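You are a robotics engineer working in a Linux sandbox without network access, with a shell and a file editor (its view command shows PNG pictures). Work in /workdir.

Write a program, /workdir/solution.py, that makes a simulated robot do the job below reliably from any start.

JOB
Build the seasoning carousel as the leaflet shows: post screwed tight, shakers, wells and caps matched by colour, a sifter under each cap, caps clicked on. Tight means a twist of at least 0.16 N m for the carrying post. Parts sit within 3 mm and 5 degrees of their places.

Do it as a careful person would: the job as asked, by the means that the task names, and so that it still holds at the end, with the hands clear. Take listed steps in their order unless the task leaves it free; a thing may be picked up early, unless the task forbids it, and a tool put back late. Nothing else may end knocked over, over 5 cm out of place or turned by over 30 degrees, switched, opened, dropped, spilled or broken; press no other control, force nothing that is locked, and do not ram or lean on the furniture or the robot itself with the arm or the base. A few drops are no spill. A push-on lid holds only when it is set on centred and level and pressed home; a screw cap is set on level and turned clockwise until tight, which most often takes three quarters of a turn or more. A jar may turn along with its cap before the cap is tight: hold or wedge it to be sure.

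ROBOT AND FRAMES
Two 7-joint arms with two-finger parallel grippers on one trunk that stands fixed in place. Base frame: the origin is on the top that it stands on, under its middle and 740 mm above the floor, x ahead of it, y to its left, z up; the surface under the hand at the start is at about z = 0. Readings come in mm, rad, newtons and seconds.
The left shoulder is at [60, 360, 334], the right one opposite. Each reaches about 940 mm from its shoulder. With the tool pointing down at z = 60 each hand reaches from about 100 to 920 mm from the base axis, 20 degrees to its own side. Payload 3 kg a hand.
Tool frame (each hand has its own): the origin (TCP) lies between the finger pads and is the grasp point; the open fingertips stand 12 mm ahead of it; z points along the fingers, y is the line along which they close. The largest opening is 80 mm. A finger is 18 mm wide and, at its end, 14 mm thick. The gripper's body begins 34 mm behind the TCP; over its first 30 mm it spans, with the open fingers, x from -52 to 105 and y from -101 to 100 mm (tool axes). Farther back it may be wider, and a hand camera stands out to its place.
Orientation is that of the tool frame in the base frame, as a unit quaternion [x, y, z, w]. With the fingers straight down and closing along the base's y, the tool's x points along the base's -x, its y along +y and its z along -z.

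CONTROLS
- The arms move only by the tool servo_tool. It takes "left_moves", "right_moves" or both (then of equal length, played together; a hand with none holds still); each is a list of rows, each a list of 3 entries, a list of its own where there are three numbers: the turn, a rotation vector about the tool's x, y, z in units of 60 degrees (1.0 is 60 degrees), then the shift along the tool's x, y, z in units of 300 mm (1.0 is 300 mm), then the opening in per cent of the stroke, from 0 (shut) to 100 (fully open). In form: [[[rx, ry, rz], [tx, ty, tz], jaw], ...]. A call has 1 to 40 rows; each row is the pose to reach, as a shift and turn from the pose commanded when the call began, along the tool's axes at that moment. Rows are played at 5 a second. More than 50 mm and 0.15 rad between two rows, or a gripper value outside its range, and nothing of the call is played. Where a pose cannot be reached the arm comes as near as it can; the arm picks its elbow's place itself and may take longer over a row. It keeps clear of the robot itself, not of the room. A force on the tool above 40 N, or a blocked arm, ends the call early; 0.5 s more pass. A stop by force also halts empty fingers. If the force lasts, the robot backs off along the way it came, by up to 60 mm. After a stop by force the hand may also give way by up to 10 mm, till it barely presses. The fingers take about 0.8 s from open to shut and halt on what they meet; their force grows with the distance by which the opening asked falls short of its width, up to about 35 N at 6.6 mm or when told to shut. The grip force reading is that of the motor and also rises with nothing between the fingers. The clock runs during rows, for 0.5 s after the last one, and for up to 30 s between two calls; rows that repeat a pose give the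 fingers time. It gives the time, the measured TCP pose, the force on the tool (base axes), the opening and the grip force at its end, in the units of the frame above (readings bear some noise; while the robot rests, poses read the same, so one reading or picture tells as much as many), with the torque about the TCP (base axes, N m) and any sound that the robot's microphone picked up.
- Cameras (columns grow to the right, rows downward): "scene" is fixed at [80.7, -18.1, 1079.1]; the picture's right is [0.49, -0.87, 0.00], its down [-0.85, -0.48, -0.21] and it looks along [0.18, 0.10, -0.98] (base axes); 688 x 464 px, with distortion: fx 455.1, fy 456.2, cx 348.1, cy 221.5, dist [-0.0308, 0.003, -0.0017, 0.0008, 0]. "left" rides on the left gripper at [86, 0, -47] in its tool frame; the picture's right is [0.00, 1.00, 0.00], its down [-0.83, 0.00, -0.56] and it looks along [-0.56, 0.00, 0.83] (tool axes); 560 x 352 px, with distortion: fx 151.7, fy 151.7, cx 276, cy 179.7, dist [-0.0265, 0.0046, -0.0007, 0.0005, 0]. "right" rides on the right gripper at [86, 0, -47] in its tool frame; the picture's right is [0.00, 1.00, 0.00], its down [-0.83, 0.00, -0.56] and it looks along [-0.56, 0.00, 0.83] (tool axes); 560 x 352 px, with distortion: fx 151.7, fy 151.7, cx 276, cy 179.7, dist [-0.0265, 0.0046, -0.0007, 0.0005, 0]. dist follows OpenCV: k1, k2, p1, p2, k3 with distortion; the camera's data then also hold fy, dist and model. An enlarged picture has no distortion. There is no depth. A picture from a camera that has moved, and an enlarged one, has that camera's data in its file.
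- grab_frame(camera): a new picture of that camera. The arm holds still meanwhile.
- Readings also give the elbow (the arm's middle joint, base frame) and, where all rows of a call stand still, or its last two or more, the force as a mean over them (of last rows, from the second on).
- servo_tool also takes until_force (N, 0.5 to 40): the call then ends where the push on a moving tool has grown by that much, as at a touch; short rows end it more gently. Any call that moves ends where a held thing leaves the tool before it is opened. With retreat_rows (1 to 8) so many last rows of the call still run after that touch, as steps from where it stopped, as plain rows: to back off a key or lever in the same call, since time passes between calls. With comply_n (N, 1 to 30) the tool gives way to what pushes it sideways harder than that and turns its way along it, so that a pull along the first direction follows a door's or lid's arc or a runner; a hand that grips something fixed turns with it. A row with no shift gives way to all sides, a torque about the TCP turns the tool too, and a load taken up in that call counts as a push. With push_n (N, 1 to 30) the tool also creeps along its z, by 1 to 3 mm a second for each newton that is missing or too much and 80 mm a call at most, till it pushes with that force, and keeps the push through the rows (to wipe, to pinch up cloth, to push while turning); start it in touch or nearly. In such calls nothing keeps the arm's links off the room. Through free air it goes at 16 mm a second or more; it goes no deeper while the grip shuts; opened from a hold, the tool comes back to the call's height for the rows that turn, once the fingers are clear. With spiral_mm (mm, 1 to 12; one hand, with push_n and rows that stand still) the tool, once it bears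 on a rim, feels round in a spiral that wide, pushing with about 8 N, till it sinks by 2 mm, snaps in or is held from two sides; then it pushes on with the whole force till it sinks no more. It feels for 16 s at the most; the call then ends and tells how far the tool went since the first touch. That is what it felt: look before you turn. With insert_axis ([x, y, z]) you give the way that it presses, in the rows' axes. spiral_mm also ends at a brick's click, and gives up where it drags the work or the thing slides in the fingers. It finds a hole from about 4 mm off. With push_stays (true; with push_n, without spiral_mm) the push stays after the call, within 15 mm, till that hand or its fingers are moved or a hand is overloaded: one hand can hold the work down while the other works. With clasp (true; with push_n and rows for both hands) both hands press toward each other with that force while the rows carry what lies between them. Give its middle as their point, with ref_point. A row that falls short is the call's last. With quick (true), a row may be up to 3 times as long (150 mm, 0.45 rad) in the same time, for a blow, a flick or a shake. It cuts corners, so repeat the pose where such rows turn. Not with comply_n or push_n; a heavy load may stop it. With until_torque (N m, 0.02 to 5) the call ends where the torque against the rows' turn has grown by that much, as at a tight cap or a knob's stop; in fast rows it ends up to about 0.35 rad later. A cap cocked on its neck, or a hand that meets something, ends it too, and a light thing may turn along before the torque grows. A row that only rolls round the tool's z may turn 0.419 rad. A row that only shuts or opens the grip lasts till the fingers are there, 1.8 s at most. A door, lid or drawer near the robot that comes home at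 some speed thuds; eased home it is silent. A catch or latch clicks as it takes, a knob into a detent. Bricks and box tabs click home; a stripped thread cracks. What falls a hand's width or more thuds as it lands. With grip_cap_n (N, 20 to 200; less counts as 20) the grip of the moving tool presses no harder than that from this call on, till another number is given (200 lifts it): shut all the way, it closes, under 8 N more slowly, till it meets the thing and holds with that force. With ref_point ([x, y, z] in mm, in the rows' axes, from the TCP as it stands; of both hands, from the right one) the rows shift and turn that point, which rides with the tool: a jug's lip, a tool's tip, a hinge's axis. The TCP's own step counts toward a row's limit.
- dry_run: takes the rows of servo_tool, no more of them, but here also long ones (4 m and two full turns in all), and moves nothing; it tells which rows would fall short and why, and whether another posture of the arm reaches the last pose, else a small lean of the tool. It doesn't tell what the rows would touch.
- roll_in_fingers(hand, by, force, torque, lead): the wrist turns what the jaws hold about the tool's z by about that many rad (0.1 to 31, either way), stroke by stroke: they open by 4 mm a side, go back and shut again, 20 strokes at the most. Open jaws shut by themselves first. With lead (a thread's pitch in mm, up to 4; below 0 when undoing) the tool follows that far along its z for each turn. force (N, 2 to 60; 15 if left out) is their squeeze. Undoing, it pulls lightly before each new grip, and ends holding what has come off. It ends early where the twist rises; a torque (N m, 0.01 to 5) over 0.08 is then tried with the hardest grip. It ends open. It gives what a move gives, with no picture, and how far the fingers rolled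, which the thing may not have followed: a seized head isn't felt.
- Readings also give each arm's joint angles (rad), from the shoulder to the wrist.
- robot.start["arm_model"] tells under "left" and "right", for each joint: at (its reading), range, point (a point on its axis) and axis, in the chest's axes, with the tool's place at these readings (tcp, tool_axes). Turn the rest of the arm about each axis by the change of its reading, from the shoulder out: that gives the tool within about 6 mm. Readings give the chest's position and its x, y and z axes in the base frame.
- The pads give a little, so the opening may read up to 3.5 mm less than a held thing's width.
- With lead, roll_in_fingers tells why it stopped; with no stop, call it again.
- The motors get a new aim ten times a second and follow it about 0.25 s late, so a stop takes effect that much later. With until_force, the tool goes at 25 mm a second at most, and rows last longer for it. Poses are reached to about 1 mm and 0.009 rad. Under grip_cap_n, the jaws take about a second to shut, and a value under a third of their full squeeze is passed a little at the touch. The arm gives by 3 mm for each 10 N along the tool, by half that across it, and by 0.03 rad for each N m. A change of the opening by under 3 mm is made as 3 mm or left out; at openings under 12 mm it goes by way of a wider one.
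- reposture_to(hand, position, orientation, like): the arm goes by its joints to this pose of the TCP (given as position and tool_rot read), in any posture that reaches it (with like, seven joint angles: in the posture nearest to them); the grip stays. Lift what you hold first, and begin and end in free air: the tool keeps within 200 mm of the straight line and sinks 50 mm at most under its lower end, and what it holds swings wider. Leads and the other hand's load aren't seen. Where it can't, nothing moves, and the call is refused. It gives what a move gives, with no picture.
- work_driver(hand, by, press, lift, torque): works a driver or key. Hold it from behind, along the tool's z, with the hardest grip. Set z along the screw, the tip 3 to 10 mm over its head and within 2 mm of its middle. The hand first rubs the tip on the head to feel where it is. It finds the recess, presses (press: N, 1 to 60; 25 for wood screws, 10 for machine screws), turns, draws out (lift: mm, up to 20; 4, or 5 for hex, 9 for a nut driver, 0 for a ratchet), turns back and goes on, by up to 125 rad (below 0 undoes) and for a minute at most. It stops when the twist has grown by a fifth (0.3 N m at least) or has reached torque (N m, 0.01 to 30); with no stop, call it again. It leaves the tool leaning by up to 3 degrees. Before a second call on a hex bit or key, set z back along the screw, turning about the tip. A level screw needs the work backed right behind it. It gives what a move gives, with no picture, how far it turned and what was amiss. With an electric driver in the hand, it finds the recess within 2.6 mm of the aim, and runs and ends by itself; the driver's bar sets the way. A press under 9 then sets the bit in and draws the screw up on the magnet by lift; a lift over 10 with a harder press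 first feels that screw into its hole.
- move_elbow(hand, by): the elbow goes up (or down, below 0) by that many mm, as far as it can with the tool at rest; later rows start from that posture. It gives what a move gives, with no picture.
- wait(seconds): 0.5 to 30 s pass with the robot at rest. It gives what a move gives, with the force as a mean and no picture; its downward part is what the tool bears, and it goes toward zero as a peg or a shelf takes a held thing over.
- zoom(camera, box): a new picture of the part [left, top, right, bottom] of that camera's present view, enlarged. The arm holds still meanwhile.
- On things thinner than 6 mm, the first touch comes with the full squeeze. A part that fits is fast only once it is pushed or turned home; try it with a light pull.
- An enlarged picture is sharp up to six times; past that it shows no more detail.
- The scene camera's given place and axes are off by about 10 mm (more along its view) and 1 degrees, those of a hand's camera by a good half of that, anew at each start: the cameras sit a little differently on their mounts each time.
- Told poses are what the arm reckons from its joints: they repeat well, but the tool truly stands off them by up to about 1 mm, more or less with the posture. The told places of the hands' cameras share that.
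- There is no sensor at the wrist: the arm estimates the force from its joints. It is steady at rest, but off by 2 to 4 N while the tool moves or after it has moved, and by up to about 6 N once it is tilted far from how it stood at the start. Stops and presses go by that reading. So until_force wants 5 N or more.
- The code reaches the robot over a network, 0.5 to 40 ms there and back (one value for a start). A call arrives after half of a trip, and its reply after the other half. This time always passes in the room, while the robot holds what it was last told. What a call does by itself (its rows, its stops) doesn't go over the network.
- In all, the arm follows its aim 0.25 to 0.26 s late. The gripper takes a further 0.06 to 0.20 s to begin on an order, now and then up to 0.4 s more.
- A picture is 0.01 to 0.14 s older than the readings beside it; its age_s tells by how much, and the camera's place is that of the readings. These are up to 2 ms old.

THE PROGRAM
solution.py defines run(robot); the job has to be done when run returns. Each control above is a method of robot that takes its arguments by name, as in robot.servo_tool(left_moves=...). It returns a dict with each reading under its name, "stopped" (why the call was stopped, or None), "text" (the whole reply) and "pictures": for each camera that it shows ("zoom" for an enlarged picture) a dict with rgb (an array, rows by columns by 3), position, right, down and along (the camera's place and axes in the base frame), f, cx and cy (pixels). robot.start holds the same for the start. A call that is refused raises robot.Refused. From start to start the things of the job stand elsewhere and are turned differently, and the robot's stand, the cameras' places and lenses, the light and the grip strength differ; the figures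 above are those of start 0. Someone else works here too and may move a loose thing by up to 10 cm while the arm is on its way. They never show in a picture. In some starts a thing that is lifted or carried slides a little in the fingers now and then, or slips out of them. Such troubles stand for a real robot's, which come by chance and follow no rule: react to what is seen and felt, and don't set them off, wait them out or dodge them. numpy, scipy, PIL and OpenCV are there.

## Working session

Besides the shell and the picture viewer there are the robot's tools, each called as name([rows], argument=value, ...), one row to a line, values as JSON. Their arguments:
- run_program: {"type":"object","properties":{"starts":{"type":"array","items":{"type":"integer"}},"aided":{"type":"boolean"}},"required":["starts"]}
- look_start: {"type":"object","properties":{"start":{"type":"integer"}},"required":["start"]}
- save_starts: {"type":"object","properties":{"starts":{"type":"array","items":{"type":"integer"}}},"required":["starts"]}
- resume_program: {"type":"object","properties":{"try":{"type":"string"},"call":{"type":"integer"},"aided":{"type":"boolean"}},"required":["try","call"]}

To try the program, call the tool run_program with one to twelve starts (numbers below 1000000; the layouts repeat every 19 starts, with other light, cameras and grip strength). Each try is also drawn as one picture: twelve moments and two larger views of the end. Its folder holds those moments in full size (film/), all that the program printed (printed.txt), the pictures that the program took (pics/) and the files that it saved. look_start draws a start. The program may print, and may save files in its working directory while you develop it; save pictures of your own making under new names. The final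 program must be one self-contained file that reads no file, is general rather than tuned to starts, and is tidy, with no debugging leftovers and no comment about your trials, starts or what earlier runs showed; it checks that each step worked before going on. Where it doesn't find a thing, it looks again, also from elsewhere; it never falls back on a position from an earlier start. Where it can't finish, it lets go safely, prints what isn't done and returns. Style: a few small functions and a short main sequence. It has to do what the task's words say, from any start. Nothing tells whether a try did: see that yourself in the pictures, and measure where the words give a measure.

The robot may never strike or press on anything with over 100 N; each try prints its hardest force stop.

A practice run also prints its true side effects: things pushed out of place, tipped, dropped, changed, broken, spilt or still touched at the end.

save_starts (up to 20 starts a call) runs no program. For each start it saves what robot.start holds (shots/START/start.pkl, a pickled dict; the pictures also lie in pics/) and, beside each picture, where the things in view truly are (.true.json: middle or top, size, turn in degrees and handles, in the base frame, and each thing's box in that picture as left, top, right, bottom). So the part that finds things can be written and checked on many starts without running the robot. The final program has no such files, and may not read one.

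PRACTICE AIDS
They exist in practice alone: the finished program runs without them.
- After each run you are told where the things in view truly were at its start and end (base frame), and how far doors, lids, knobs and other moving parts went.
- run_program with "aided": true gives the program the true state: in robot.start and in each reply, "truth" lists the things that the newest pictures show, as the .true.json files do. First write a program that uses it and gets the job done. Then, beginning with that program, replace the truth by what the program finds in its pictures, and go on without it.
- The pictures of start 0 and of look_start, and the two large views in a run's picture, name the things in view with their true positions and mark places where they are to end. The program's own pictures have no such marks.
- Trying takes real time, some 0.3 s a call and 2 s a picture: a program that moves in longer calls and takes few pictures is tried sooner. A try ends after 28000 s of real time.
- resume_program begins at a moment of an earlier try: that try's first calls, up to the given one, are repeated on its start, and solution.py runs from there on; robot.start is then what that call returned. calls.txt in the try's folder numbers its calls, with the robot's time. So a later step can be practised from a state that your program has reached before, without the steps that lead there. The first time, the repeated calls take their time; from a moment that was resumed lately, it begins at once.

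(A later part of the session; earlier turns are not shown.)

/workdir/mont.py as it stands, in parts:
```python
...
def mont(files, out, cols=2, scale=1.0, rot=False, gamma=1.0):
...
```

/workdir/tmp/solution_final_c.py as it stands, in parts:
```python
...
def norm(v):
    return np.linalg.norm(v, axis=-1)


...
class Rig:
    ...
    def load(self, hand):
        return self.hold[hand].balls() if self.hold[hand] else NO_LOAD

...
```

run_program(starts=[1032,1033,1034,1035,1036,1037,1038,1039,1040,1041,1042,1043])

```text
start 1032: the program ran to its end; ended at 1379 s after 866 calls; force stops 0; side effects: none; picture: runs/058_start1032/film.png
truly, at the start (base frame, mm): thrust bearing middle [302.0, -376.0, 5.0], turned -103.0 degrees; turntable middle [396.0, -184.0, 15.0], turned -76.0 degrees; salt shaker middle [398.0, 229.0, 34.0], turned -113.0 degrees; sifter middle [112.0, 55.0, 8.0], turned -109.0 degrees; sugar shaker middle [373.0, 473.0, 34.0], turned -98.0 degrees; chilli shaker middle [350.0, 149.0, 34.0], turned -87.0 degrees; sifter middle [173.0, 321.0, 8.0], turned -109.0 degrees; pepper shaker middle [320.0, 352.0, 34.0], turned -87.0 degrees; sifter middle [291.0, 420.0, 8.0], turned -72.0 degrees; cumin shaker middle [302.0, 282.0, 34.0], turned -77.0 degrees; sifter middle [267.0, 487.0, 8.0], turned -70.0 degrees; carrying post middle [535.0, -348.0, 54.0], turned -65.0 degrees; shaker cap middle [110.0, -243.0, 11.0], turned -58.0 degrees; shaker cap middle [138.0, -65.0, 11.0], turned -92.0 degrees; shaker cap middle [125.0, -136.0, 11.0], turned -94.0 degrees; shaker cap middle [350.0, -458.0, 11.0], turned -111.0 degrees
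truly, at the end (base frame, mm): thrust bearing middle [299.0, 36.0, 21.0], turned 129.0 degrees; turntable middle [299.0, 35.0, 40.0], turned -104.0 degrees; salt shaker middle [234.0, 52.0, 67.0], turned -136.0 degrees; sugar shaker middle [264.0, -23.0, 67.0], turned -177.0 degrees; chilli shaker middle [342.0, -17.0, 67.0], turned -80.0 degrees; pepper shaker middle [362.0, 60.0, 67.0], turned -51.0 degrees; cumin shaker middle [294.0, 102.0, 67.0], turned 19.0 degrees; carrying post middle [299.0, 36.0, 110.0], turned -9.0 degrees; shaker cap middle [234.0, 52.0, 101.0], turned -124.0 degrees; shaker cap middle [264.0, -23.0, 101.0], turned -84.0 degrees; shaker cap middle [342.0, -17.0, 101.0], turned -128.0 degrees; shaker cap middle [362.0, 60.0, 101.0], turned -148.0 degrees; shaker cap middle [294.0, 102.0, 101.0], turned -136.0 degrees
The carousel is built.

start 1033: the program ran to its end; ended at 1226 s after 727 calls; force stops 0; side effects: none; picture: runs/058_start1033/film.png
truly, at the start (base frame, mm): thrust bearing middle [343.0, -229.0, 5.0], turned -97.0 degrees; turntable middle [395.0, -26.0, 15.0], turned -68.0 degrees; salt shaker middle [298.0, 485.0, 34.0], turned -84.0 degrees; sifter middle [165.0, 284.0, 8.0], turned -106.0 degrees; sugar shaker middle [420.0, 660.0, 34.0], turned -84.0 degrees; sifter middle [222.0, 380.0, 8.0], turned -66.0 degrees; chilli shaker middle [398.0, 316.0, 34.0], turned -87.0 degrees; sifter middle [196.0, 449.0, 8.0], turned -78.0 degrees; pepper shaker middle [399.0, 571.0, 34.0], turned -115.0 degrees; sifter middle [151.0, 535.0, 8.0], turned -107.0 degrees; cumin shaker middle [354.0, 395.0, 34.0], turned -68.0 degrees; sifter middle [349.0, 648.0, 8.0], turned -89.0 degrees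; carrying post middle [461.0, -206.0, 54.0], turned -69.0 degrees; shaker cap middle [150.0, -83.0, 11.0], turned -73.0 degrees; shaker cap middle [165.0, 203.0, 11.0], turned -127.0 degrees; shaker cap middle [189.0, 19.0, 11.0], turned -66.0 degrees
truly, at the end (base frame, mm): turntable middle [299.0, 188.0, 40.0], turned -56.0 degrees; salt shaker middle [244.0, 152.0, 67.0], turned -168.0 degrees; sugar shaker middle [319.0, 124.0, 67.0], turned -153.0 degrees; chilli shaker middle [366.0, 187.0, 67.0], turned -118.0 degrees; pepper shaker middle [322.0, 251.0, 67.0], turned -171.0 degrees; cumin shaker middle [245.0, 229.0, 67.0], turned 127.0 degrees; sifter middle [322.0, 251.0, 101.0], turned -118.0 degrees; carrying post middle [299.0, 189.0, 110.0], turned -13.0 degrees; shaker cap middle [244.0, 152.0, 101.0], turned 167.0 degrees; shaker cap middle [319.0, 124.0, 101.0], turned -68.0 degrees; shaker cap middle [366.0, 187.0, 101.0], turned -150.0 degrees; shaker cap middle [322.0, 251.0, 101.0], turned -116.0 degrees; shaker cap middle [245.0, 229.0, 101.0], turned 54.0 degrees
The carousel is built.

start 1034: the program ran to its end; ended at 1275 s after 764 calls; force stops 0; side effects: none; picture: runs/058_start1034/film.png
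truly, at the start (base frame, mm): turntable middle [380.0, -25.0, 15.0], turned -70.0 degrees; salt shaker middle [401.0, 504.0, 34.0], turned -118.0 degrees; sugar shaker middle [311.0, 665.0, 34.0], turned -95.0 degrees; sifter middle [322.0, 348.0, 8.0], turned -124.0 degrees; chilli shaker middle [432.0, 294.0, 34.0], turned -89.0 degrees; sifter middle [192.0, 461.0, 8.0], turned -89.0 degrees; pepper shaker middle [287.0, 590.0, 34.0], turned -85.0 degrees; sifter middle [217.0, 530.0, 8.0], turned -101.0 degrees; cumin shaker middle [318.0, 440.0, 34.0], turned -111.0 degrees; sifter middle [131.0, 558.0, 8.0], turned -121.0 degrees; carrying post middle [459.0, -207.0, 54.0], turned -88.0 degrees; shaker cap middle [104.0, -80.0, 11.0], turned -83.0 degrees; shaker cap middle [138.0, 132.0, 11.0], turned -109.0 degrees; shaker cap middle [159.0, 48.0, 11.0], turned -73.0 degrees; shaker cap middle [124.0, -211.0, 11.0], turned -78.0 degrees; shaker cap middle [182.0, -77.0, 11.0], turned -85.0 degrees
truly, at the end (base frame, mm): turntable middle [299.0, 191.0, 40.0], turned -56.0 degrees; salt shaker middle [245.0, 154.0, 67.0], turned 116.0 degrees; sugar shaker middle [318.0, 128.0, 67.0], turned -170.0 degrees; sifter middle [245.0, 155.0, 101.0], turned -122.0 degrees; chilli shaker middle [367.0, 190.0, 67.0], turned -102.0 degrees; pepper shaker middle [323.0, 254.0, 67.0], turned -68.0 degrees; cumin shaker middle [247.0, 234.0, 67.0], turned 99.0 degrees; carrying post middle [299.0, 192.0, 110.0], turned -20.0 degrees; shaker cap middle [245.0, 154.0, 101.0], turned -163.0 degrees; shaker cap middle [318.0, 128.0, 101.0], turned -102.0 degrees; shaker cap middle [367.0, 190.0, 101.0], turned -141.0 degrees; shaker cap middle [323.0, 254.0, 101.0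], turned -117.0 degrees; shaker cap middle [247.0, 234.0, 101.0], turned -11.0 degrees
The carousel is built.

start 1035: the program ran to its end; ended at 1452 s after 880 calls; force stops 0; side effects: none; picture: runs/058_start1035/film.png
truly, at the start (base frame, mm): thrust bearing middle [306.0, -612.0, 5.0], turned -94.0 degrees; turntable middle [426.0, -457.0, 15.0], turned -90.0 degrees; salt shaker middle [344.0, 81.0, 34.0], turned -99.0 degrees; sifter middle [168.0, -181.0, 8.0], turned -93.0 degrees; sugar shaker middle [424.0, 227.0, 34.0], turned -107.0 degrees; sifter middle [203.0, -21.0, 8.0], turned -59.0 degrees; chilli shaker middle [316.0, -74.0, 34.0], turned -86.0 degrees; sifter middle [114.0, 58.0, 8.0], turned -78.0 degrees; pepper shaker middle [345.0, 182.0, 34.0], turned -71.0 degrees; sifter middle [135.0, 138.0, 8.0], turned -68.0 degrees; cumin shaker middle [296.0, 10.0, 34.0], turned -79.0 degrees; sifter middle [239.0, 101.0, 8.0], turned -73.0 degrees; carrying post middle [413.0, -612.0, 54.0], turned -97.0 degrees; shaker cap middle [217.0, -331.0, 11.0], turned -111.0 degrees; shaker cap middle [283.0, -416.0, 11.0], turned -91.0 degrees; shaker cap middle [209.0, -504.0, 11.0], turned -61.0 degrees
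truly, at the end (base frame, mm): turntable middle [302.0, -210.0, 40.0], turned -44.0 degrees; salt shaker middle [255.0, -258.0, 67.0], turned 174.0 degrees; sugar shaker middle [333.0, -270.0, 67.0], turned 177.0 degrees; chilli shaker middle [369.0, -198.0, 67.0], turned -90.0 degrees; pepper shaker middle [313.0, -144.0, 67.0], turned 171.0 degrees; cumin shaker middle [242.0, -179.0, 67.0], turned 88.0 degrees; carrying post middle [302.0, -210.0, 110.0], turned -83.0 degrees; shaker cap middle [255.0, -258.0, 101.0], turned -120.0 degrees; shaker cap middle [333.0, -270.0, 101.0], turned 144.0 degrees; shaker cap middle [369.0, -198.0, 101.0], turned -75.0 degrees; shaker cap middle [313.0, -144.0, 101.0], turned -43.0 degrees; shaker cap middle [242.0, -179.0, 101.0], turned -30.0 degrees
The carousel is built.

start 1036: the program ran to its end; ended at 1362 s after 823 calls; force stops 0; side effects: none; picture: runs/058_start1036/film.png
truly, at the start (base frame, mm): thrust bearing middle [338.0, -195.0, 5.0], turned -98.0 degrees; turntable middle [437.0, -29.0, 15.0], turned -92.0 degrees; salt shaker middle [312.0, 465.0, 34.0], turned -102.0 degrees; sifter middle [163.0, 297.0, 8.0], turned -98.0 degrees; sugar shaker middle [434.0, 655.0, 34.0], turned -126.0 degrees; sifter middle [183.0, 379.0, 8.0], turned -87.0 degrees; chilli shaker middle [303.0, 324.0, 34.0], turned -96.0 degrees; sifter middle [143.0, 452.0, 8.0], turned -101.0 degrees; pepper shaker middle [313.0, 589.0, 34.0], turned -112.0 degrees; sifter middle [125.0, 535.0, 8.0], turned -61.0 degrees; cumin shaker middle [307.0, 395.0, 34.0], turned -105.0 degrees; sifter middle [216.0, 613.0, 8.0], turned -81.0 degrees; carrying post middle [511.0, -185.0, 54.0], turned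 -111.0 degrees; shaker cap middle [224.0, -178.0, 11.0], turned -80.0 degrees; shaker cap middle [116.0, 169.0, 11.0], turned -116.0 degrees; shaker cap middle [142.0, 27.0, 11.0], turned -88.0 degrees
truly, at the end (base frame, mm): turntable middle [301.0, 188.0, 40.0], turned -66.0 degrees; salt shaker middle [240.0, 162.0, 67.0], turned 114.0 degrees; sugar shaker middle [308.0, 122.0, 67.0], turned -163.0 degrees; chilli shaker middle [367.0, 173.0, 67.0], turned -98.0 degrees; pepper shaker middle [336.0, 245.0, 67.0], turned 177.0 degrees; cumin shaker middle [257.0, 238.0, 67.0], turned 101.0 degrees; carrying post middle [301.0, 188.0, 110.0], turned -44.0 degrees; shaker cap middle [240.0, 162.0, 101.0], turned 69.0 degrees; shaker cap middle [308.0, 122.0, 101.0], turned -124.0 degrees; shaker cap middle [367.0, 173.0, 101.0], turned -179.0 degrees; shaker cap middle [336.0, 245.0, 101.0], turned -99.0 degrees; shaker cap middle [257.0, 238.0, 101.0], turned 156.0 degrees
The carousel is built.

start 1037: the program ran to its end; ended at 1558 s after 934 calls; force stops 0; side effects: none; picture: runs/058_start1037/film.png
truly, at the start (base frame, mm): thrust bearing middle [333.0, -211.0, 5.0], turned -78.0 degrees; turntable middle [452.0, -29.0, 15.0], turned -69.0 degrees; salt shaker middle [395.0, 385.0, 34.0], turned -89.0 degrees; sifter middle [186.0, 264.0, 8.0], turned -80.0 degrees; sugar shaker middle [291.0, 619.0, 34.0], turned -78.0 degrees; sifter middle [244.0, 376.0, 8.0], turned -79.0 degrees; chilli shaker middle [309.0, 305.0, 34.0], turned -97.0 degrees; sifter middle [117.0, 460.0, 8.0], turned -99.0 degrees; pepper shaker middle [340.0, 537.0, 34.0], turned -103.0 degrees; sifter middle [154.0, 566.0, 8.0],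 turned -110.0 degrees; cumin shaker middle [331.0, 426.0, 34.0], turned -86.0 degrees; sifter middle [167.0, 637.0, 8.0], turned -89.0 degrees; carrying post middle [411.0, -228.0, 54.0], turned -101.0 degrees; shaker cap middle [140.0, -175.0, 11.0], turned -104.0 degrees; shaker cap middle [126.0, 174.0, 11.0], turned -94.0 degrees; shaker cap middle [220.0, 36.0, 11.0], turned -53.0 degrees
truly, at the end (base frame, mm): turntable middle [300.0, 189.0, 40.0], turned -19.0 degrees; salt shaker middle [278.0, 125.0, 67.0], turned -100.0 degrees; sugar shaker middle [353.0, 149.0, 67.0], turned -108.0 degrees; sifter middle [353.0, 149.0, 101.0], turned -41.0 degrees; chilli shaker middle [355.0, 227.0, 67.0], turned -39.0 degrees; pepper shaker middle [282.0, 253.0, 67.0], turned -152.0 degrees; cumin shaker middle [233.0, 191.0, 67.0], turned -149.0 degrees; carrying post middle [300.0, 189.0, 110.0], turned -15.0 degrees; shaker cap middle [278.0, 125.0, 101.0], turned -155.0 degrees; shaker cap middle [353.0, 149.0, 101.0], turned -95.0 degrees; shaker cap middle [355.0, 227.0, 101.0], turned -63.0 degrees; shaker cap middle [282.0, 253.0, 101.0], turned -73.0 degrees; shaker cap middle [233.0, 191.0, 101.0], turned 111.0 degrees
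The carousel is built.

start 1038: the program ran to its end; ended at 1223 s after 733 calls; force stops 0; side effects: none; picture: runs/058_start1038/film.png
truly, at the start (base frame, mm): thrust bearing middle [323.0, -218.0, 5.0], turned -62.0 degrees; turntable middle [391.0, -28.0, 15.0], turned -65.0 degrees; salt shaker middle [404.0, 420.0, 34.0], turned -88.0 degrees; sifter middle [147.0, 252.0, 8.0], turned -102.0 degrees; sugar shaker middle [317.0, 624.0, 34.0], turned -86.0 degrees; sifter middle [224.0, 313.0, 8.0], turned -117.0 degrees; chilli shaker middle [401.0, 315.0, 34.0], turned -76.0 degrees; sifter middle [300.0, 444.0, 8.0], turned -74.0 degrees; pepper shaker middle [360.0, 515.0, 34.0], turned -91.0 degrees; cumin shaker middle [314.0, 344.0, 34.0], turned -71.0 degrees; sifter middle [227.0, 536.0, 8.0], turned -98.0 degrees; carrying post middle [458.0, -194.0, 54.0], turned -75.0 degrees; shaker cap middle [175.0, -173.0, 11.0], turned -87.0 degrees; shaker cap middle [186.0, 68.0, 11.0], turned -63.0 degrees; shaker cap middle [125.0, -8.0, 11.0], turned -89.0 degrees; shaker cap middle [240.0, -261.0, 11.0], turned -75.0 degrees
truly, at the end (base frame, mm): turntable middle [300.0, 190.0, 40.0], turned -38.0 degrees; salt shaker middle [260.0, 136.0, 67.0], turned -178.0 degrees; sugar shaker middle [339.0, 134.0, 67.0], turned -117.0 degrees; chilli shaker middle [365.0, 208.0, 67.0], turned -129.0 degrees; sifter middle [260.0, 136.0, 101.0], turned -150.0 degrees; pepper shaker middle [303.0, 257.0, 67.0], turned -128.0 degrees; cumin shaker middle [236.0, 213.0, 67.0], turned -115.0 degrees; carrying post middle [300.0, 190.0, 110.0], turned -20.0 degrees; shaker cap middle [260.0, 136.0, 101.0], turned -163.0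 degrees; shaker cap middle [339.0, 134.0, 101.0], turned -103.0 degrees; shaker cap middle [365.0, 208.0, 101.0], turned -83.0 degrees; shaker cap middle [303.0, 257.0, 101.0], turned -85.0 degrees; shaker cap middle [236.0, 213.0, 101.0], turned 84.0 degrees
The carousel is built.

start 1039: the program ran to its end; ended at 1322 s after 815 calls; force stops 0; side effects: none; picture: runs/058_start1039/film.png
truly, at the start (base frame, mm): thrust bearing middle [301.0, -637.0, 5.0], turned -111.0 degrees; turntable middle [380.0, -425.0, 15.0], turned -70.0 degrees; salt shaker middle [332.0, 85.0, 34.0], turned -96.0 degrees; sifter middle [196.0, -93.0, 8.0], turned -77.0 degrees; sugar shaker middle [323.0, 256.0, 34.0], turned -72.0 degrees; sifter middle [98.0, -47.0, 8.0], turned -55.0 degrees; chilli shaker middle [297.0, -97.0, 34.0], turned -102.0 degrees; sifter middle [109.0, 37.0, 8.0], turned -51.0 degrees; pepper shaker middle [343.0, 172.0, 34.0], turned -117.0 degrees; sifter middle [258.0, 80.0, 8.0], turned -122.0 degrees; cumin shaker middle [368.0, 10.0, 34.0], turned -78.0 degrees; sifter middle [112.0, 137.0, 8.0], turned -77.0 degrees; carrying post middle [435.0, -625.0, 54.0], turned -109.0 degrees; shaker cap middle [144.0, -260.0, 11.0], turned -95.0 degrees; shaker cap middle [199.0, -341.0, 11.0], turned -79.0 degrees; shaker cap middle [168.0, -693.0, 11.0], turned -120.0 degrees
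truly, at the end (base frame, mm): turntable middle [299.0, -211.0, 40.0], turned -40.0 degrees; salt shaker middle [255.0, -262.0, 67.0], turned -171.0 degrees; sugar shaker middle [334.0, -268.0, 67.0], turned -58.0 degrees; chilli shaker middle [365.0, -194.0, 67.0], turned -94.0 degrees; pepper shaker middle [303.0, -143.0, 67.0], turned 47.0 degrees; cumin shaker middle [237.0, -184.0, 67.0], turned -101.0 degrees; carrying post middle [299.0, -210.0, 110.0], turned -92.0 degrees; shaker cap middle [255.0, -262.0, 101.0], turned -47.0 degrees; shaker cap middle [334.0, -268.0, 101.0], turned 151.0 degrees; shaker cap middle [365.0, -194.0, 101.0], turned -124.0 degrees; shaker cap middle [303.0, -143.0, 101.0], turned -30.0 degrees; shaker cap middle [237.0, -184.0, 101.0], turned 107.0 degrees
The carousel is built.

start 1040: the program ran to its end; ended at 1204 s after 748 calls; force stops 0; side effects: none; picture: runs/058_start1040/film.png
truly, at the start (base frame, mm): thrust bearing middle [322.0, -300.0, 5.0], turned -92.0 degrees; turntable middle [392.0, -127.0, 15.0], turned -74.0 degrees; salt shaker middle [419.0, 314.0, 34.0], turned -125.0 degrees; sifter middle [181.0, 154.0, 8.0], turned -63.0 degrees; sugar shaker middle [423.0, 397.0, 34.0], turned -129.0 degrees; chilli shaker middle [430.0, 216.0, 34.0], turned -68.0 degrees; pepper shaker middle [407.0, 479.0, 34.0], turned -103.0 degrees; sifter middle [332.0, 465.0, 8.0], turned -94.0 degrees; cumin shaker middle [337.0, 326.0, 34.0], turned -96.0 degrees; sifter middle [304.0, 556.0, 8.0], turned -90.0 degrees; carrying post middle [395.0, -336.0, 54.0], turned -93.0 degrees; shaker cap middle [122.0, -200.0, 11.0], turned -96.0 degrees; shaker cap middle [207.0, -29.0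, 11.0], turned -88.0 degrees; shaker cap middle [135.0, -99.0, 11.0], turned -73.0 degrees; shaker cap middle [290.0, -401.0, 11.0], turned -92.0 degrees; shaker cap middle [220.0, -150.0, 11.0], turned -76.0 degrees
truly, at the end (base frame, mm): turntable middle [300.0, 90.0, 40.0], turned -65.0 degrees; salt shaker middle [239.0, 61.0, 67.0], turned 156.0 degrees; sugar shaker middle [308.0, 23.0, 67.0], turned -159.0 degrees; chilli shaker middle [367.0, 77.0, 67.0], turned -69.0 degrees; sifter middle [255.0, 140.0, 101.0], turned 1.0 degrees; pepper shaker middle [333.0, 150.0, 67.0], turned -117.0 degrees; sifter middle [366.0, 77.0, 101.0], turned -70.0 degrees; cumin shaker middle [255.0, 140.0, 67.0], turned 87.0 degrees; carrying post middle [300.0, 90.0, 110.0], turned -75.0 degrees; shaker cap middle [239.0, 61.0, 101.0], turned 107.0 degrees; shaker cap middle [308.0, 23.0, 101.0], turned -65.0 degrees; shaker cap middle [367.0, 77.0, 101.0], turned -66.0 degrees; shaker cap middle [333.0, 150.0, 101.0], turned -101.0 degrees; shaker cap middle [255.0, 140.0, 101.0], turned -46.0 degrees
The carousel is built.

start 1041: the program ran to its end; ended at 1219 s after 738 calls; force stops 0; side effects: none; picture: runs/058_start1041/film.png
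truly, at the start (base frame, mm): thrust bearing middle [304.0, -514.0, 5.0], turned -74.0 degrees; turntable middle [399.0, -336.0, 15.0], turned -78.0 degrees; salt shaker middle [410.0, 156.0, 34.0], turned -79.0 degrees; sifter middle [136.0, -85.0, 8.0], turned -99.0 degrees; sugar shaker middle [336.0, 369.0, 34.0], turned -84.0 degrees; sifter middle [117.0, 75.0, 8.0], turned -79.0 degrees; chilli shaker middle [394.0, 28.0, 34.0], turned -75.0 degrees; sifter middle [342.0, 153.0, 8.0], turned -102.0 degrees; pepper shaker middle [329.0, 226.0, 34.0], turned -64.0 degrees; sifter middle [145.0, 234.0, 8.0], turned -120.0 degrees; cumin shaker middle [313.0, 61.0, 34.0], turned -76.0 degrees; sifter middle [175.0, 317.0, 8.0], turned -99.0 degrees; carrying post middle [397.0, -534.0, 54.0], turned -81.0 degrees; shaker cap middle [165.0, -227.0, 11.0], turned -111.0 degrees; shaker cap middle [236.0, -315.0, 11.0], turned -91.0 degrees; shaker cap middle [237.0, -434.0, 11.0], turned -104.0 degrees
truly, at the end (base frame, mm): turntable middle [302.0, -109.0, 40.0], turned -55.0 degrees; salt shaker middle [248.0, -148.0, 67.0], turned -114.0 degrees; sugar shaker middle [322.0, -173.0, 67.0], turned -115.0 degrees; chilli shaker middle [369.0, -112.0, 67.0], turned -168.0 degrees; pepper shaker middle [325.0, -45.0, 67.0], turned 79.0 degrees; cumin shaker middle [249.0, -68.0, 67.0], turned -76.0 degrees; carrying post middle [302.0, -109.0, 110.0], turned -38.0 degrees; shaker cap middle [248.0, -148.0, 101.0], turned 43.0 degrees; shaker cap middle [322.0, -173.0, 101.0], turned -59.0 degrees; shaker cap middle [369.0, -112.0, 101.0], turned -129.0 degrees; shaker cap middle [325.0, -45.0, 101.0], turned -29.0 degrees; shaker cap middle [249.0, -68.0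, 101.0], turned 46.0 degrees
The carousel is built.

start 1042: the program ran to its end; ended at 1254 s after 764 calls; force stops 0; side effects: none; picture: runs/058_start1042/film.png
truly, at the start (base frame, mm): thrust bearing middle [328.0, -225.0, 5.0], turned -100.0 degrees; turntable middle [435.0, -26.0, 15.0], turned -69.0 degrees; salt shaker middle [346.0, 479.0, 34.0], turned -82.0 degrees; sifter middle [143.0, 228.0, 8.0], turned -112.0 degrees; sugar shaker middle [387.0, 575.0, 34.0], turned -105.0 degrees; sifter middle [231.0, 305.0, 8.0], turned -111.0 degrees; chilli shaker middle [390.0, 327.0, 34.0], turned -69.0 degrees; sifter middle [169.0, 465.0, 8.0], turned -80.0 degrees; pepper shaker middle [312.0, 579.0, 34.0], turned -105.0 degrees; sifter middle [276.0, 481.0, 8.0], turned -73.0 degrees; cumin shaker middle [293.0, 384.0, 34.0], turned -115.0 degrees; sifter middle [142.0, 625.0, 8.0], turned -105.0 degrees; carrying post middle [419.0, -239.0, 54.0], turned -107.0 degrees; shaker cap middle [144.0, -195.0, 11.0], turned -95.0 degrees; shaker cap middle [182.0, 155.0, 11.0], turned -77.0 degrees; shaker cap middle [186.0, 42.0, 11.0], turned -73.0 degrees
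truly, at the end (base frame, mm): turntable middle [301.0, 190.0, 40.0], turned -25.0 degrees; salt shaker middle [273.0, 129.0, 67.0], turned -149.0 degrees; sugar shaker middle [351.0, 143.0, 67.0], turned -152.0 degrees; chilli shaker middle [361.0, 221.0, 67.0], turned -69.0 degrees; pepper shaker middle [290.0, 255.0, 67.0], turned 164.0 degrees; cumin shaker middle [235.0, 198.0, 67.0], turned -167.0 degrees; carrying post middle [301.0, 190.0, 110.0], turned -47.0 degrees; shaker cap middle [273.0, 129.0, 101.0], turned -166.0 degrees; shaker cap middle [351.0, 143.0, 101.0], turned -27.0 degrees; shaker cap middle [361.0, 221.0, 101.0], turned -65.0 degrees; shaker cap middle [290.0, 255.0, 101.0], turned -50.0 degrees; shaker cap middle [235.0, 198.0, 101.0], turned 64.0 degrees
The carousel is built.

start 1043: the program ran to its end; ended at 1277 s after 778 calls; force stops 0; side effects: none; picture: runs/058_start1043/film.png
truly, at the start (base frame, mm): thrust bearing middle [333.0, -511.0, 5.0], turned -84.0 degrees; turntable middle [390.0, -329.0, 15.0], turned -68.0 degrees; salt shaker middle [391.0, 163.0, 34.0], turned -76.0 degrees; sifter middle [183.0, -51.0, 8.0], turned -75.0 degrees; sugar shaker middle [387.0, 359.0, 34.0], turned -89.0 degrees; sifter middle [100.0, 59.0, 8.0], turned -109.0 degrees; chilli shaker middle [445.0, -93.0, 34.0], turned -87.0 degrees; sifter middle [168.0, 120.0, 8.0], turned -79.0 degrees; pepper shaker middle [433.0, 268.0, 34.0], turned -67.0 degrees; sifter middle [241.0, 144.0, 8.0], turned -112.0 degrees; cumin shaker middle [383.0, 24.0, 34.0], turned -122.0 degrees; sifter middle [205.0, 233.0, 8.0], turned -57.0 degrees; carrying post middle [416.0, -506.0, 54.0], turned -54.0 degrees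; shaker cap middle [186.0, -234.0, 11.0], turned -117.0 degrees; shaker cap middle [187.0, -318.0, 11.0], turned -88.0 degrees; shaker cap middle [161.0, -569.0, 11.0], turned -88.0 degrees
truly, at the end (base frame, mm): turntable middle [300.0, -111.0, 40.0], turned -28.0 degrees; salt shaker middle [269.0, -170.0, 67.0], turned -122.0 degrees; sugar shaker middle [346.0, -158.0, 67.0], turned -110.0 degrees; chilli shaker middle [360.0, -81.0, 67.0], turned -33.0 degrees; pepper shaker middle [292.0, -44.0, 67.0], turned -96.0 degrees; cumin shaker middle [235.0, -99.0, 67.0], turned 13.0 degrees; sifter middle [235.0, -99.0, 101.0], turned 140.0 degrees; carrying post middle [300.0, -110.0, 110.0], turned -1.0 degrees; shaker cap middle [269.0, -170.0, 101.0], turned 64.0 degrees; shaker cap middle [346.0, -159.0, 101.0], turned 71.0 degrees; shaker cap middle [360.0, -81.0, 101.0], turned -87.0 degrees; shaker cap middle [292.0, -44.0, 101.0], turned -21.0 degrees; shaker cap middle [235.0, -99.0, 101.0], turned -3.0 degrees
The carousel is built.
```

```bash
cd /workdir; cmp solution.py tmp/solution_final_c.py && echo same; for d in runs/058_start*; do echo "== $d"; cat $d/printed.txt | tail -8; done; ls runs/058_start1032; ls runs/058_start1032/film
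```

```text
same
== runs/058_start1032
The carousel is built.
== runs/058_start1033
The carousel is built.
== runs/058_start1034
The carousel is built.
== runs/058_start1035
The carousel is built.
== runs/058_start1036
The carousel is built.
== runs/058_start1037
The carousel is built.
== runs/058_start1038
The carousel is built.
== runs/058_start1039
The carousel is built.
== runs/058_start1040
The carousel is built.
== runs/058_start1041
The carousel is built.
== runs/058_start1042
The carousel is built.
== runs/058_start1043
The carousel is built.
calls.txt
film
film.png
pics
printed.txt
solution.py
00_0s.png
01_40s.png
02_76s.png
03_127s.png
04_197s.png
05_281s.png
06_472s.png
07_658s.png
08_853s.png
09_1052s.png
10_1235s.png
11_1379s.png
```

View /workdir/runs/058_start1037/film.png

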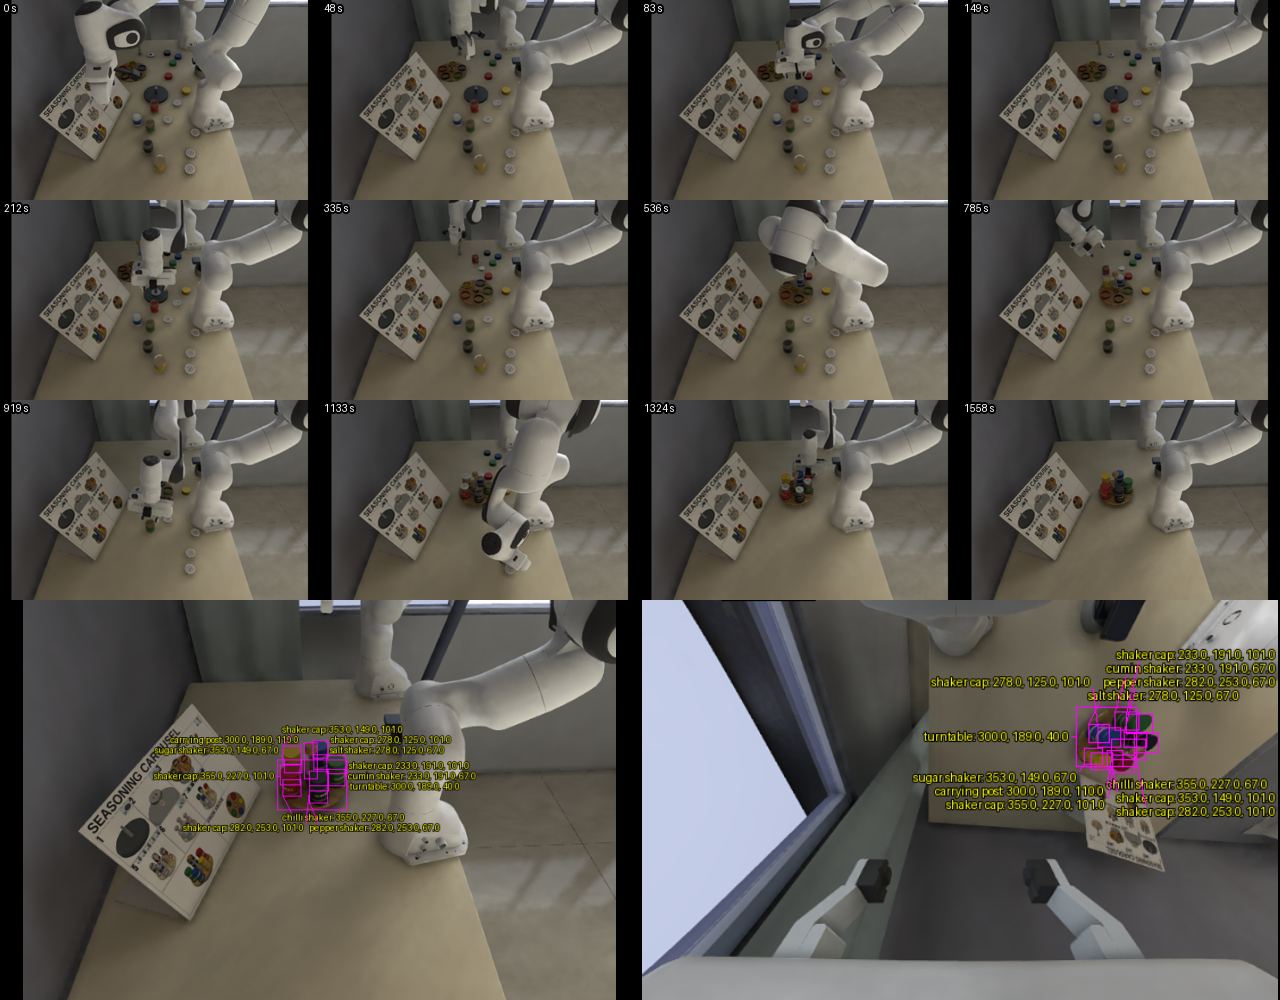

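```bash
cd /workdir; cat > tmp/chk058.py <<'E'
import numpy as np
R={
1032:((299,35,-104),(299,36),[(234,52),(264,-23),(342,-17),(362,60),(294,102)]),
1033:((299,188,-56),(299,189),[(244,152),(319,124),(366,187),(322,251),(245,229)]),
1034:((299,191,-56),(299,192),[(245,154),(318,128),(367,190),(323,254),(247,234)]),
1035:((302,-210,-44),(302,-210),[(255,-258),(333,-270),(369,-198),(313,-144),(242,-179)]),
1036:((301,188,-66),(301,188),[(240,162),(308,122),(367,173),(336,245),(257,238)]),
1037:((300,189,-19),(300,189),[(278,125),(353,149),(355,227),(282,253),(233,191)]),
1038:((300,190,-38),(300,190),[(260,136),(339,134),(365,208),(303,257),(236,213)]),
1039:((299,-211,-40),(299,-210),[(255,-262),(334,-268),(365,-194),(303,-143),(237,-184)]),
1040:((300,90,-65),(300,90),[(239,61),(308,23),(367,77),(333,150),(255,140)]),
1041:((302,-109,-55),(302,-109),[(248,-148),(322,-173),(369,-112),(325,-45),(249,-68)]),
1042:((301,190,-25),(301,190),[(273,129),(351,143),(361,221),(290,255),(235,198)]),
1043:((300,-111,-28),(300,-110),[(269,-170),(346,-158),(360,-81),(292,-44),(235,-99)]),
}
for s,(t,p,sh) in R.items():
    e=[]
    for a,q in zip((-90,-18,54,126,-162),sh):
        w=np.array(t[:2])+67.3*np.array([np.cos(np.radians(t[2]+a)),np.sin(np.radians(t[2]+a))])
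        e.append(np.linalg.norm(w-q))
    print(s,np.round(e,1))
E
python tmp/chk058.py; ls runs/058_start1037/pics | head -20; head -c 600 runs/058_start1037/calls.txt; cat runs/058_start1037/pics/$(ls runs/058_start1037/pics | grep zoom | grep json | head -1)
```

```text
1032 [0.8 1.1 0.5 0.6 0.3]
1033 [1.8 1.6 1.4 0.2 1.1]
1034 [1.9 1.8 1.5 1.  1.9]
1035 [0.5 0.8 0.8 1.8 1.6]
1036 [1.5 0.9 1.  1.9 1. ]
1037 [0.4 0.9 0.6 1.7 0.9]
1038 [1.7 1.4 0.6 0.7 0.8]
1039 [0.9 0.7 1.  1.1 1.8]
1040 [0.6 0.3 0.9 1.2 1.2]
1041 [1.2 0.5 1.8 1.1 0.9]
1042 [0.4 1.3 2.  2.1 0.8]
1043 [0.7 1.6 0.7 1.4 1.3]
000_left.json
000_left.png
000_right.json
000_right.png
000_scene.json
000_scene.png
006_zoom.json
006_zoom.png
011_zoom.json
011_zoom.png
021_zoom.json
021_zoom.png
026_zoom.json
026_zoom.png
031_zoom.json
031_zoom.png
035_zoom.json
035_zoom.png
041_zoom.json
041_zoom.png
1 1.9 s reposture_to
2 3.6 s reposture_to
3 5.3 s reposture_to
4 6.4 s wait
5 6.4 s zoom
6 8.2 s reposture_to
7 10.0 s reposture_to
8 11.0 s wait
9 11.0 s zoom
10 15.5 s reposture_to
11 17.3 s reposture_to
12 19.1 s reposture_to
13 20.9 s reposture_to
14 22.7 s reposture_to
15 24.5 s reposture_to
16 25.5 s wait
17 25.5 s zoom
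18 27.5 s reposture_to
19 29.3 s reposture_to
20 30.3 s wait
21 30.3 s zoom
22 32.3 s reposture_to
23 34.0 s reposture_to
24 35.0 s wait
25 35.0 s zoom
26 37.0 s reposture_to
27 38.8 s reposture_to
28 39.8 s wait
29 39.8 s zoom
30 42.0 s reposture_to
31 43.3 s reposture_t{"position": [324.8, 158.6, 430.3], "right": [-0.0022, 1.0, -0.001], "down": [0.9777, 0.0023, 0.21], "along": [0.2101, -0.0005, -0.9777], "f": 147.0, "cx": 277.8, "cy": 180.1, "age_s": 0.028}
```

```bash
cd /workdir; cat mont.py; cat src/z_main.py; sed -n 1,400p src/k_steps.py
```

```text
import sys, cv2, numpy as np
def mont(files, out, cols=2, scale=1.0, rot=False, gamma=1.0):
    ims=[cv2.imread(f) if isinstance(f,str) else f for f in files]
    if rot: ims=[i[::-1,::-1].copy() for i in ims]
    if gamma!=1: ims=[(255*(i/255.)**gamma).astype(np.uint8) for i in ims]
    ims=[cv2.resize(i,None,fx=scale,fy=scale,interpolation=cv2.INTER_CUBIC if scale>1 else cv2.INTER_AREA) for i in ims]
    h=max(i.shape[0] for i in ims); w=max(i.shape[1] for i in ims)
    rows=(len(ims)+cols-1)//cols
    M=np.zeros((rows*h,cols*w,3),np.uint8)
    for k,i in enumerate(ims):
        M[k//cols*h:k//cols*h+i.shape[0],k%cols*w:k%cols*w+i.shape[1]]=i
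    cv2.imwrite(out,M)
if __name__=='__main__':
    import argparse
    ap=argparse.ArgumentParser(); ap.add_argument('out'); ap.add_argument('files',nargs='+')
    ap.add_argument('-c',type=int,default=2); ap.add_argument('-s',type=float,default=1.0); ap.add_argument('-r',action='store_true'); ap.add_argument('-g',type=float,default=1.0)
    a=ap.parse_args(); mont(a.files,a.out,a.c,a.s,a.r,a.g)


def run(robot):
    rig, steps = Rig(robot), list(STEPS)
    try:
        persist(3, get_ready, rig)
        while steps:
            persist(10, fit_part, rig, *steps[0])
            del steps[0]
        print("The carousel is built.")
    except Trouble as trouble:
        print(f"Stopped: {trouble}. Not fitted:", ", ".join(f"{colour} {kind.name}".strip() for kind, colour in steps))
    finally:
        stand_clear(rig)


# ---------------------------------------------------------------- the job

STEPS = [(BEARING, ""), (TURNTABLE, ""), (POST, "")] + list(itertools.product((SHAKER, SIFTER, CAP), COLOURS))


def persist(attempts, action, *arguments):
    for _ in range(attempts - 1):
        with suppress(Trouble):
            return action(*arguments)
    return action(*arguments)


def get_ready(rig):
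    views = find_room(rig)
    for hand in ("right", "left"):
        persist(2, calibrate, rig, hand, rig.room.parts[0])
    find_edges(rig, views)


def fit_part(rig, kind, colour):
    """One try at a step of the leaflet; a part that has gone astray calls for a new look over the table."""
    try:
        for hand in HANDS:
            free_hand(rig, hand)
        if not rig.room.surveyed:
            take_stock(rig, colour)
        if rig.room.find(kind, colour, mounted=True):
            return
        if kind is TURNTABLE:
            make_room(rig)
        if kind is SHAKER and not rig.room.find(WELL, mounted=True):
            find_wells(rig)
        mount(rig, next_move(rig, kind, colour), colour)
    except Lost:
        rig.room.surveyed = False
        raise


def stand_clear(rig):
    for action, hand in itertools.product((free_hand, park), HANDS):
        with suppress(Trouble):
            persist(3, action, rig, hand)
```

```bash
cd /workdir; cat > tmp/surv.py <<'E'
import glob, json, os
for d in sorted(glob.glob('runs/058_start*')):
    js=sorted(glob.glob(d+'/pics/*_zoom.json'), key=lambda f:int(os.path.basename(f).split('_')[0]))
    hi=[(i,os.path.basename(f)[:-10]) for i,f in enumerate(js) if 415<json.load(open(f))['position'][2]<445]
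    groups=[]
    for i,n in hi:
        if groups and i-groups[-1][-1][0]<=2: groups[-1].append((i,n))
        else: groups.append([(i,n)])
    calls=open(d+'/calls.txt').read().splitlines()
    print(d[-4:], len(js), [(g[0][1],len(g)) for g in groups], 'rolls', sum('roll_in' in c for c in calls))
E
python tmp/surv.py; grep -n "stopped\|left the\|slid" runs/058_start1037/calls.txt | head
```

```text
1032 180 [('006', 2), ('112', 4), ('307', 4), ('788', 4)] rolls 2
1033 148 [('006', 2), ('110', 4)] rolls 2
1034 154 [('006', 2), ('110', 4), ('205', 4)] rolls 2
1035 180 [('004', 2), ('112', 4), ('150', 4), ('361', 4)] rolls 2
1036 164 [('006', 2), ('111', 4)] rolls 2
1037 188 [('006', 2), ('111', 4), ('376', 12), ('922', 4)] rolls 2
1038 149 [('006', 2), ('111', 4)] rolls 2
1039 163 [('006', 2), ('113', 4)] rolls 2
1040 154 [('006', 2), ('108', 4), ('533', 4)] rolls 2
1041 149 [('006', 2), ('111', 4)] rolls 2
1042 158 [('006', 2), ('110', 4)] rolls 2
1043 159 [('006', 2), ('111', 4)] rolls 2
```

```bash
cd /workdir; cmp solution.py tmp/solution_final_c.py && echo same; python - <<'E'
import glob, os, cv2
from mont import mont
ev=[('1032',307),('1032',788),('1034',205),('1035',150),('1035',361),('1037',376),('1037',922),('1040',533)]
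ims=[]
for s,n in ev:
    fs=sorted(glob.glob(f'runs/058_start{s}/pics/*_zoom.png'), key=lambda f:int(os.path.basename(f).split('_')[0]))
    i=[int(os.path.basename(f).split('_')[0]) for f in fs].index(n)
    for f in fs[i-3:i+1]:
        im=cv2.imread(f); im=cv2.resize(im,(480,302))
        cv2.putText(im,s+' '+os.path.basename(f)[:3],(5,20),0,0.6,(0,255,255),2)
        ims.append(im)
mont(ims[:16],'tmp/m1.png',4,1.0); mont(ims[16:],'tmp/m2.png',4,1.0)
E
```

```text
same
```

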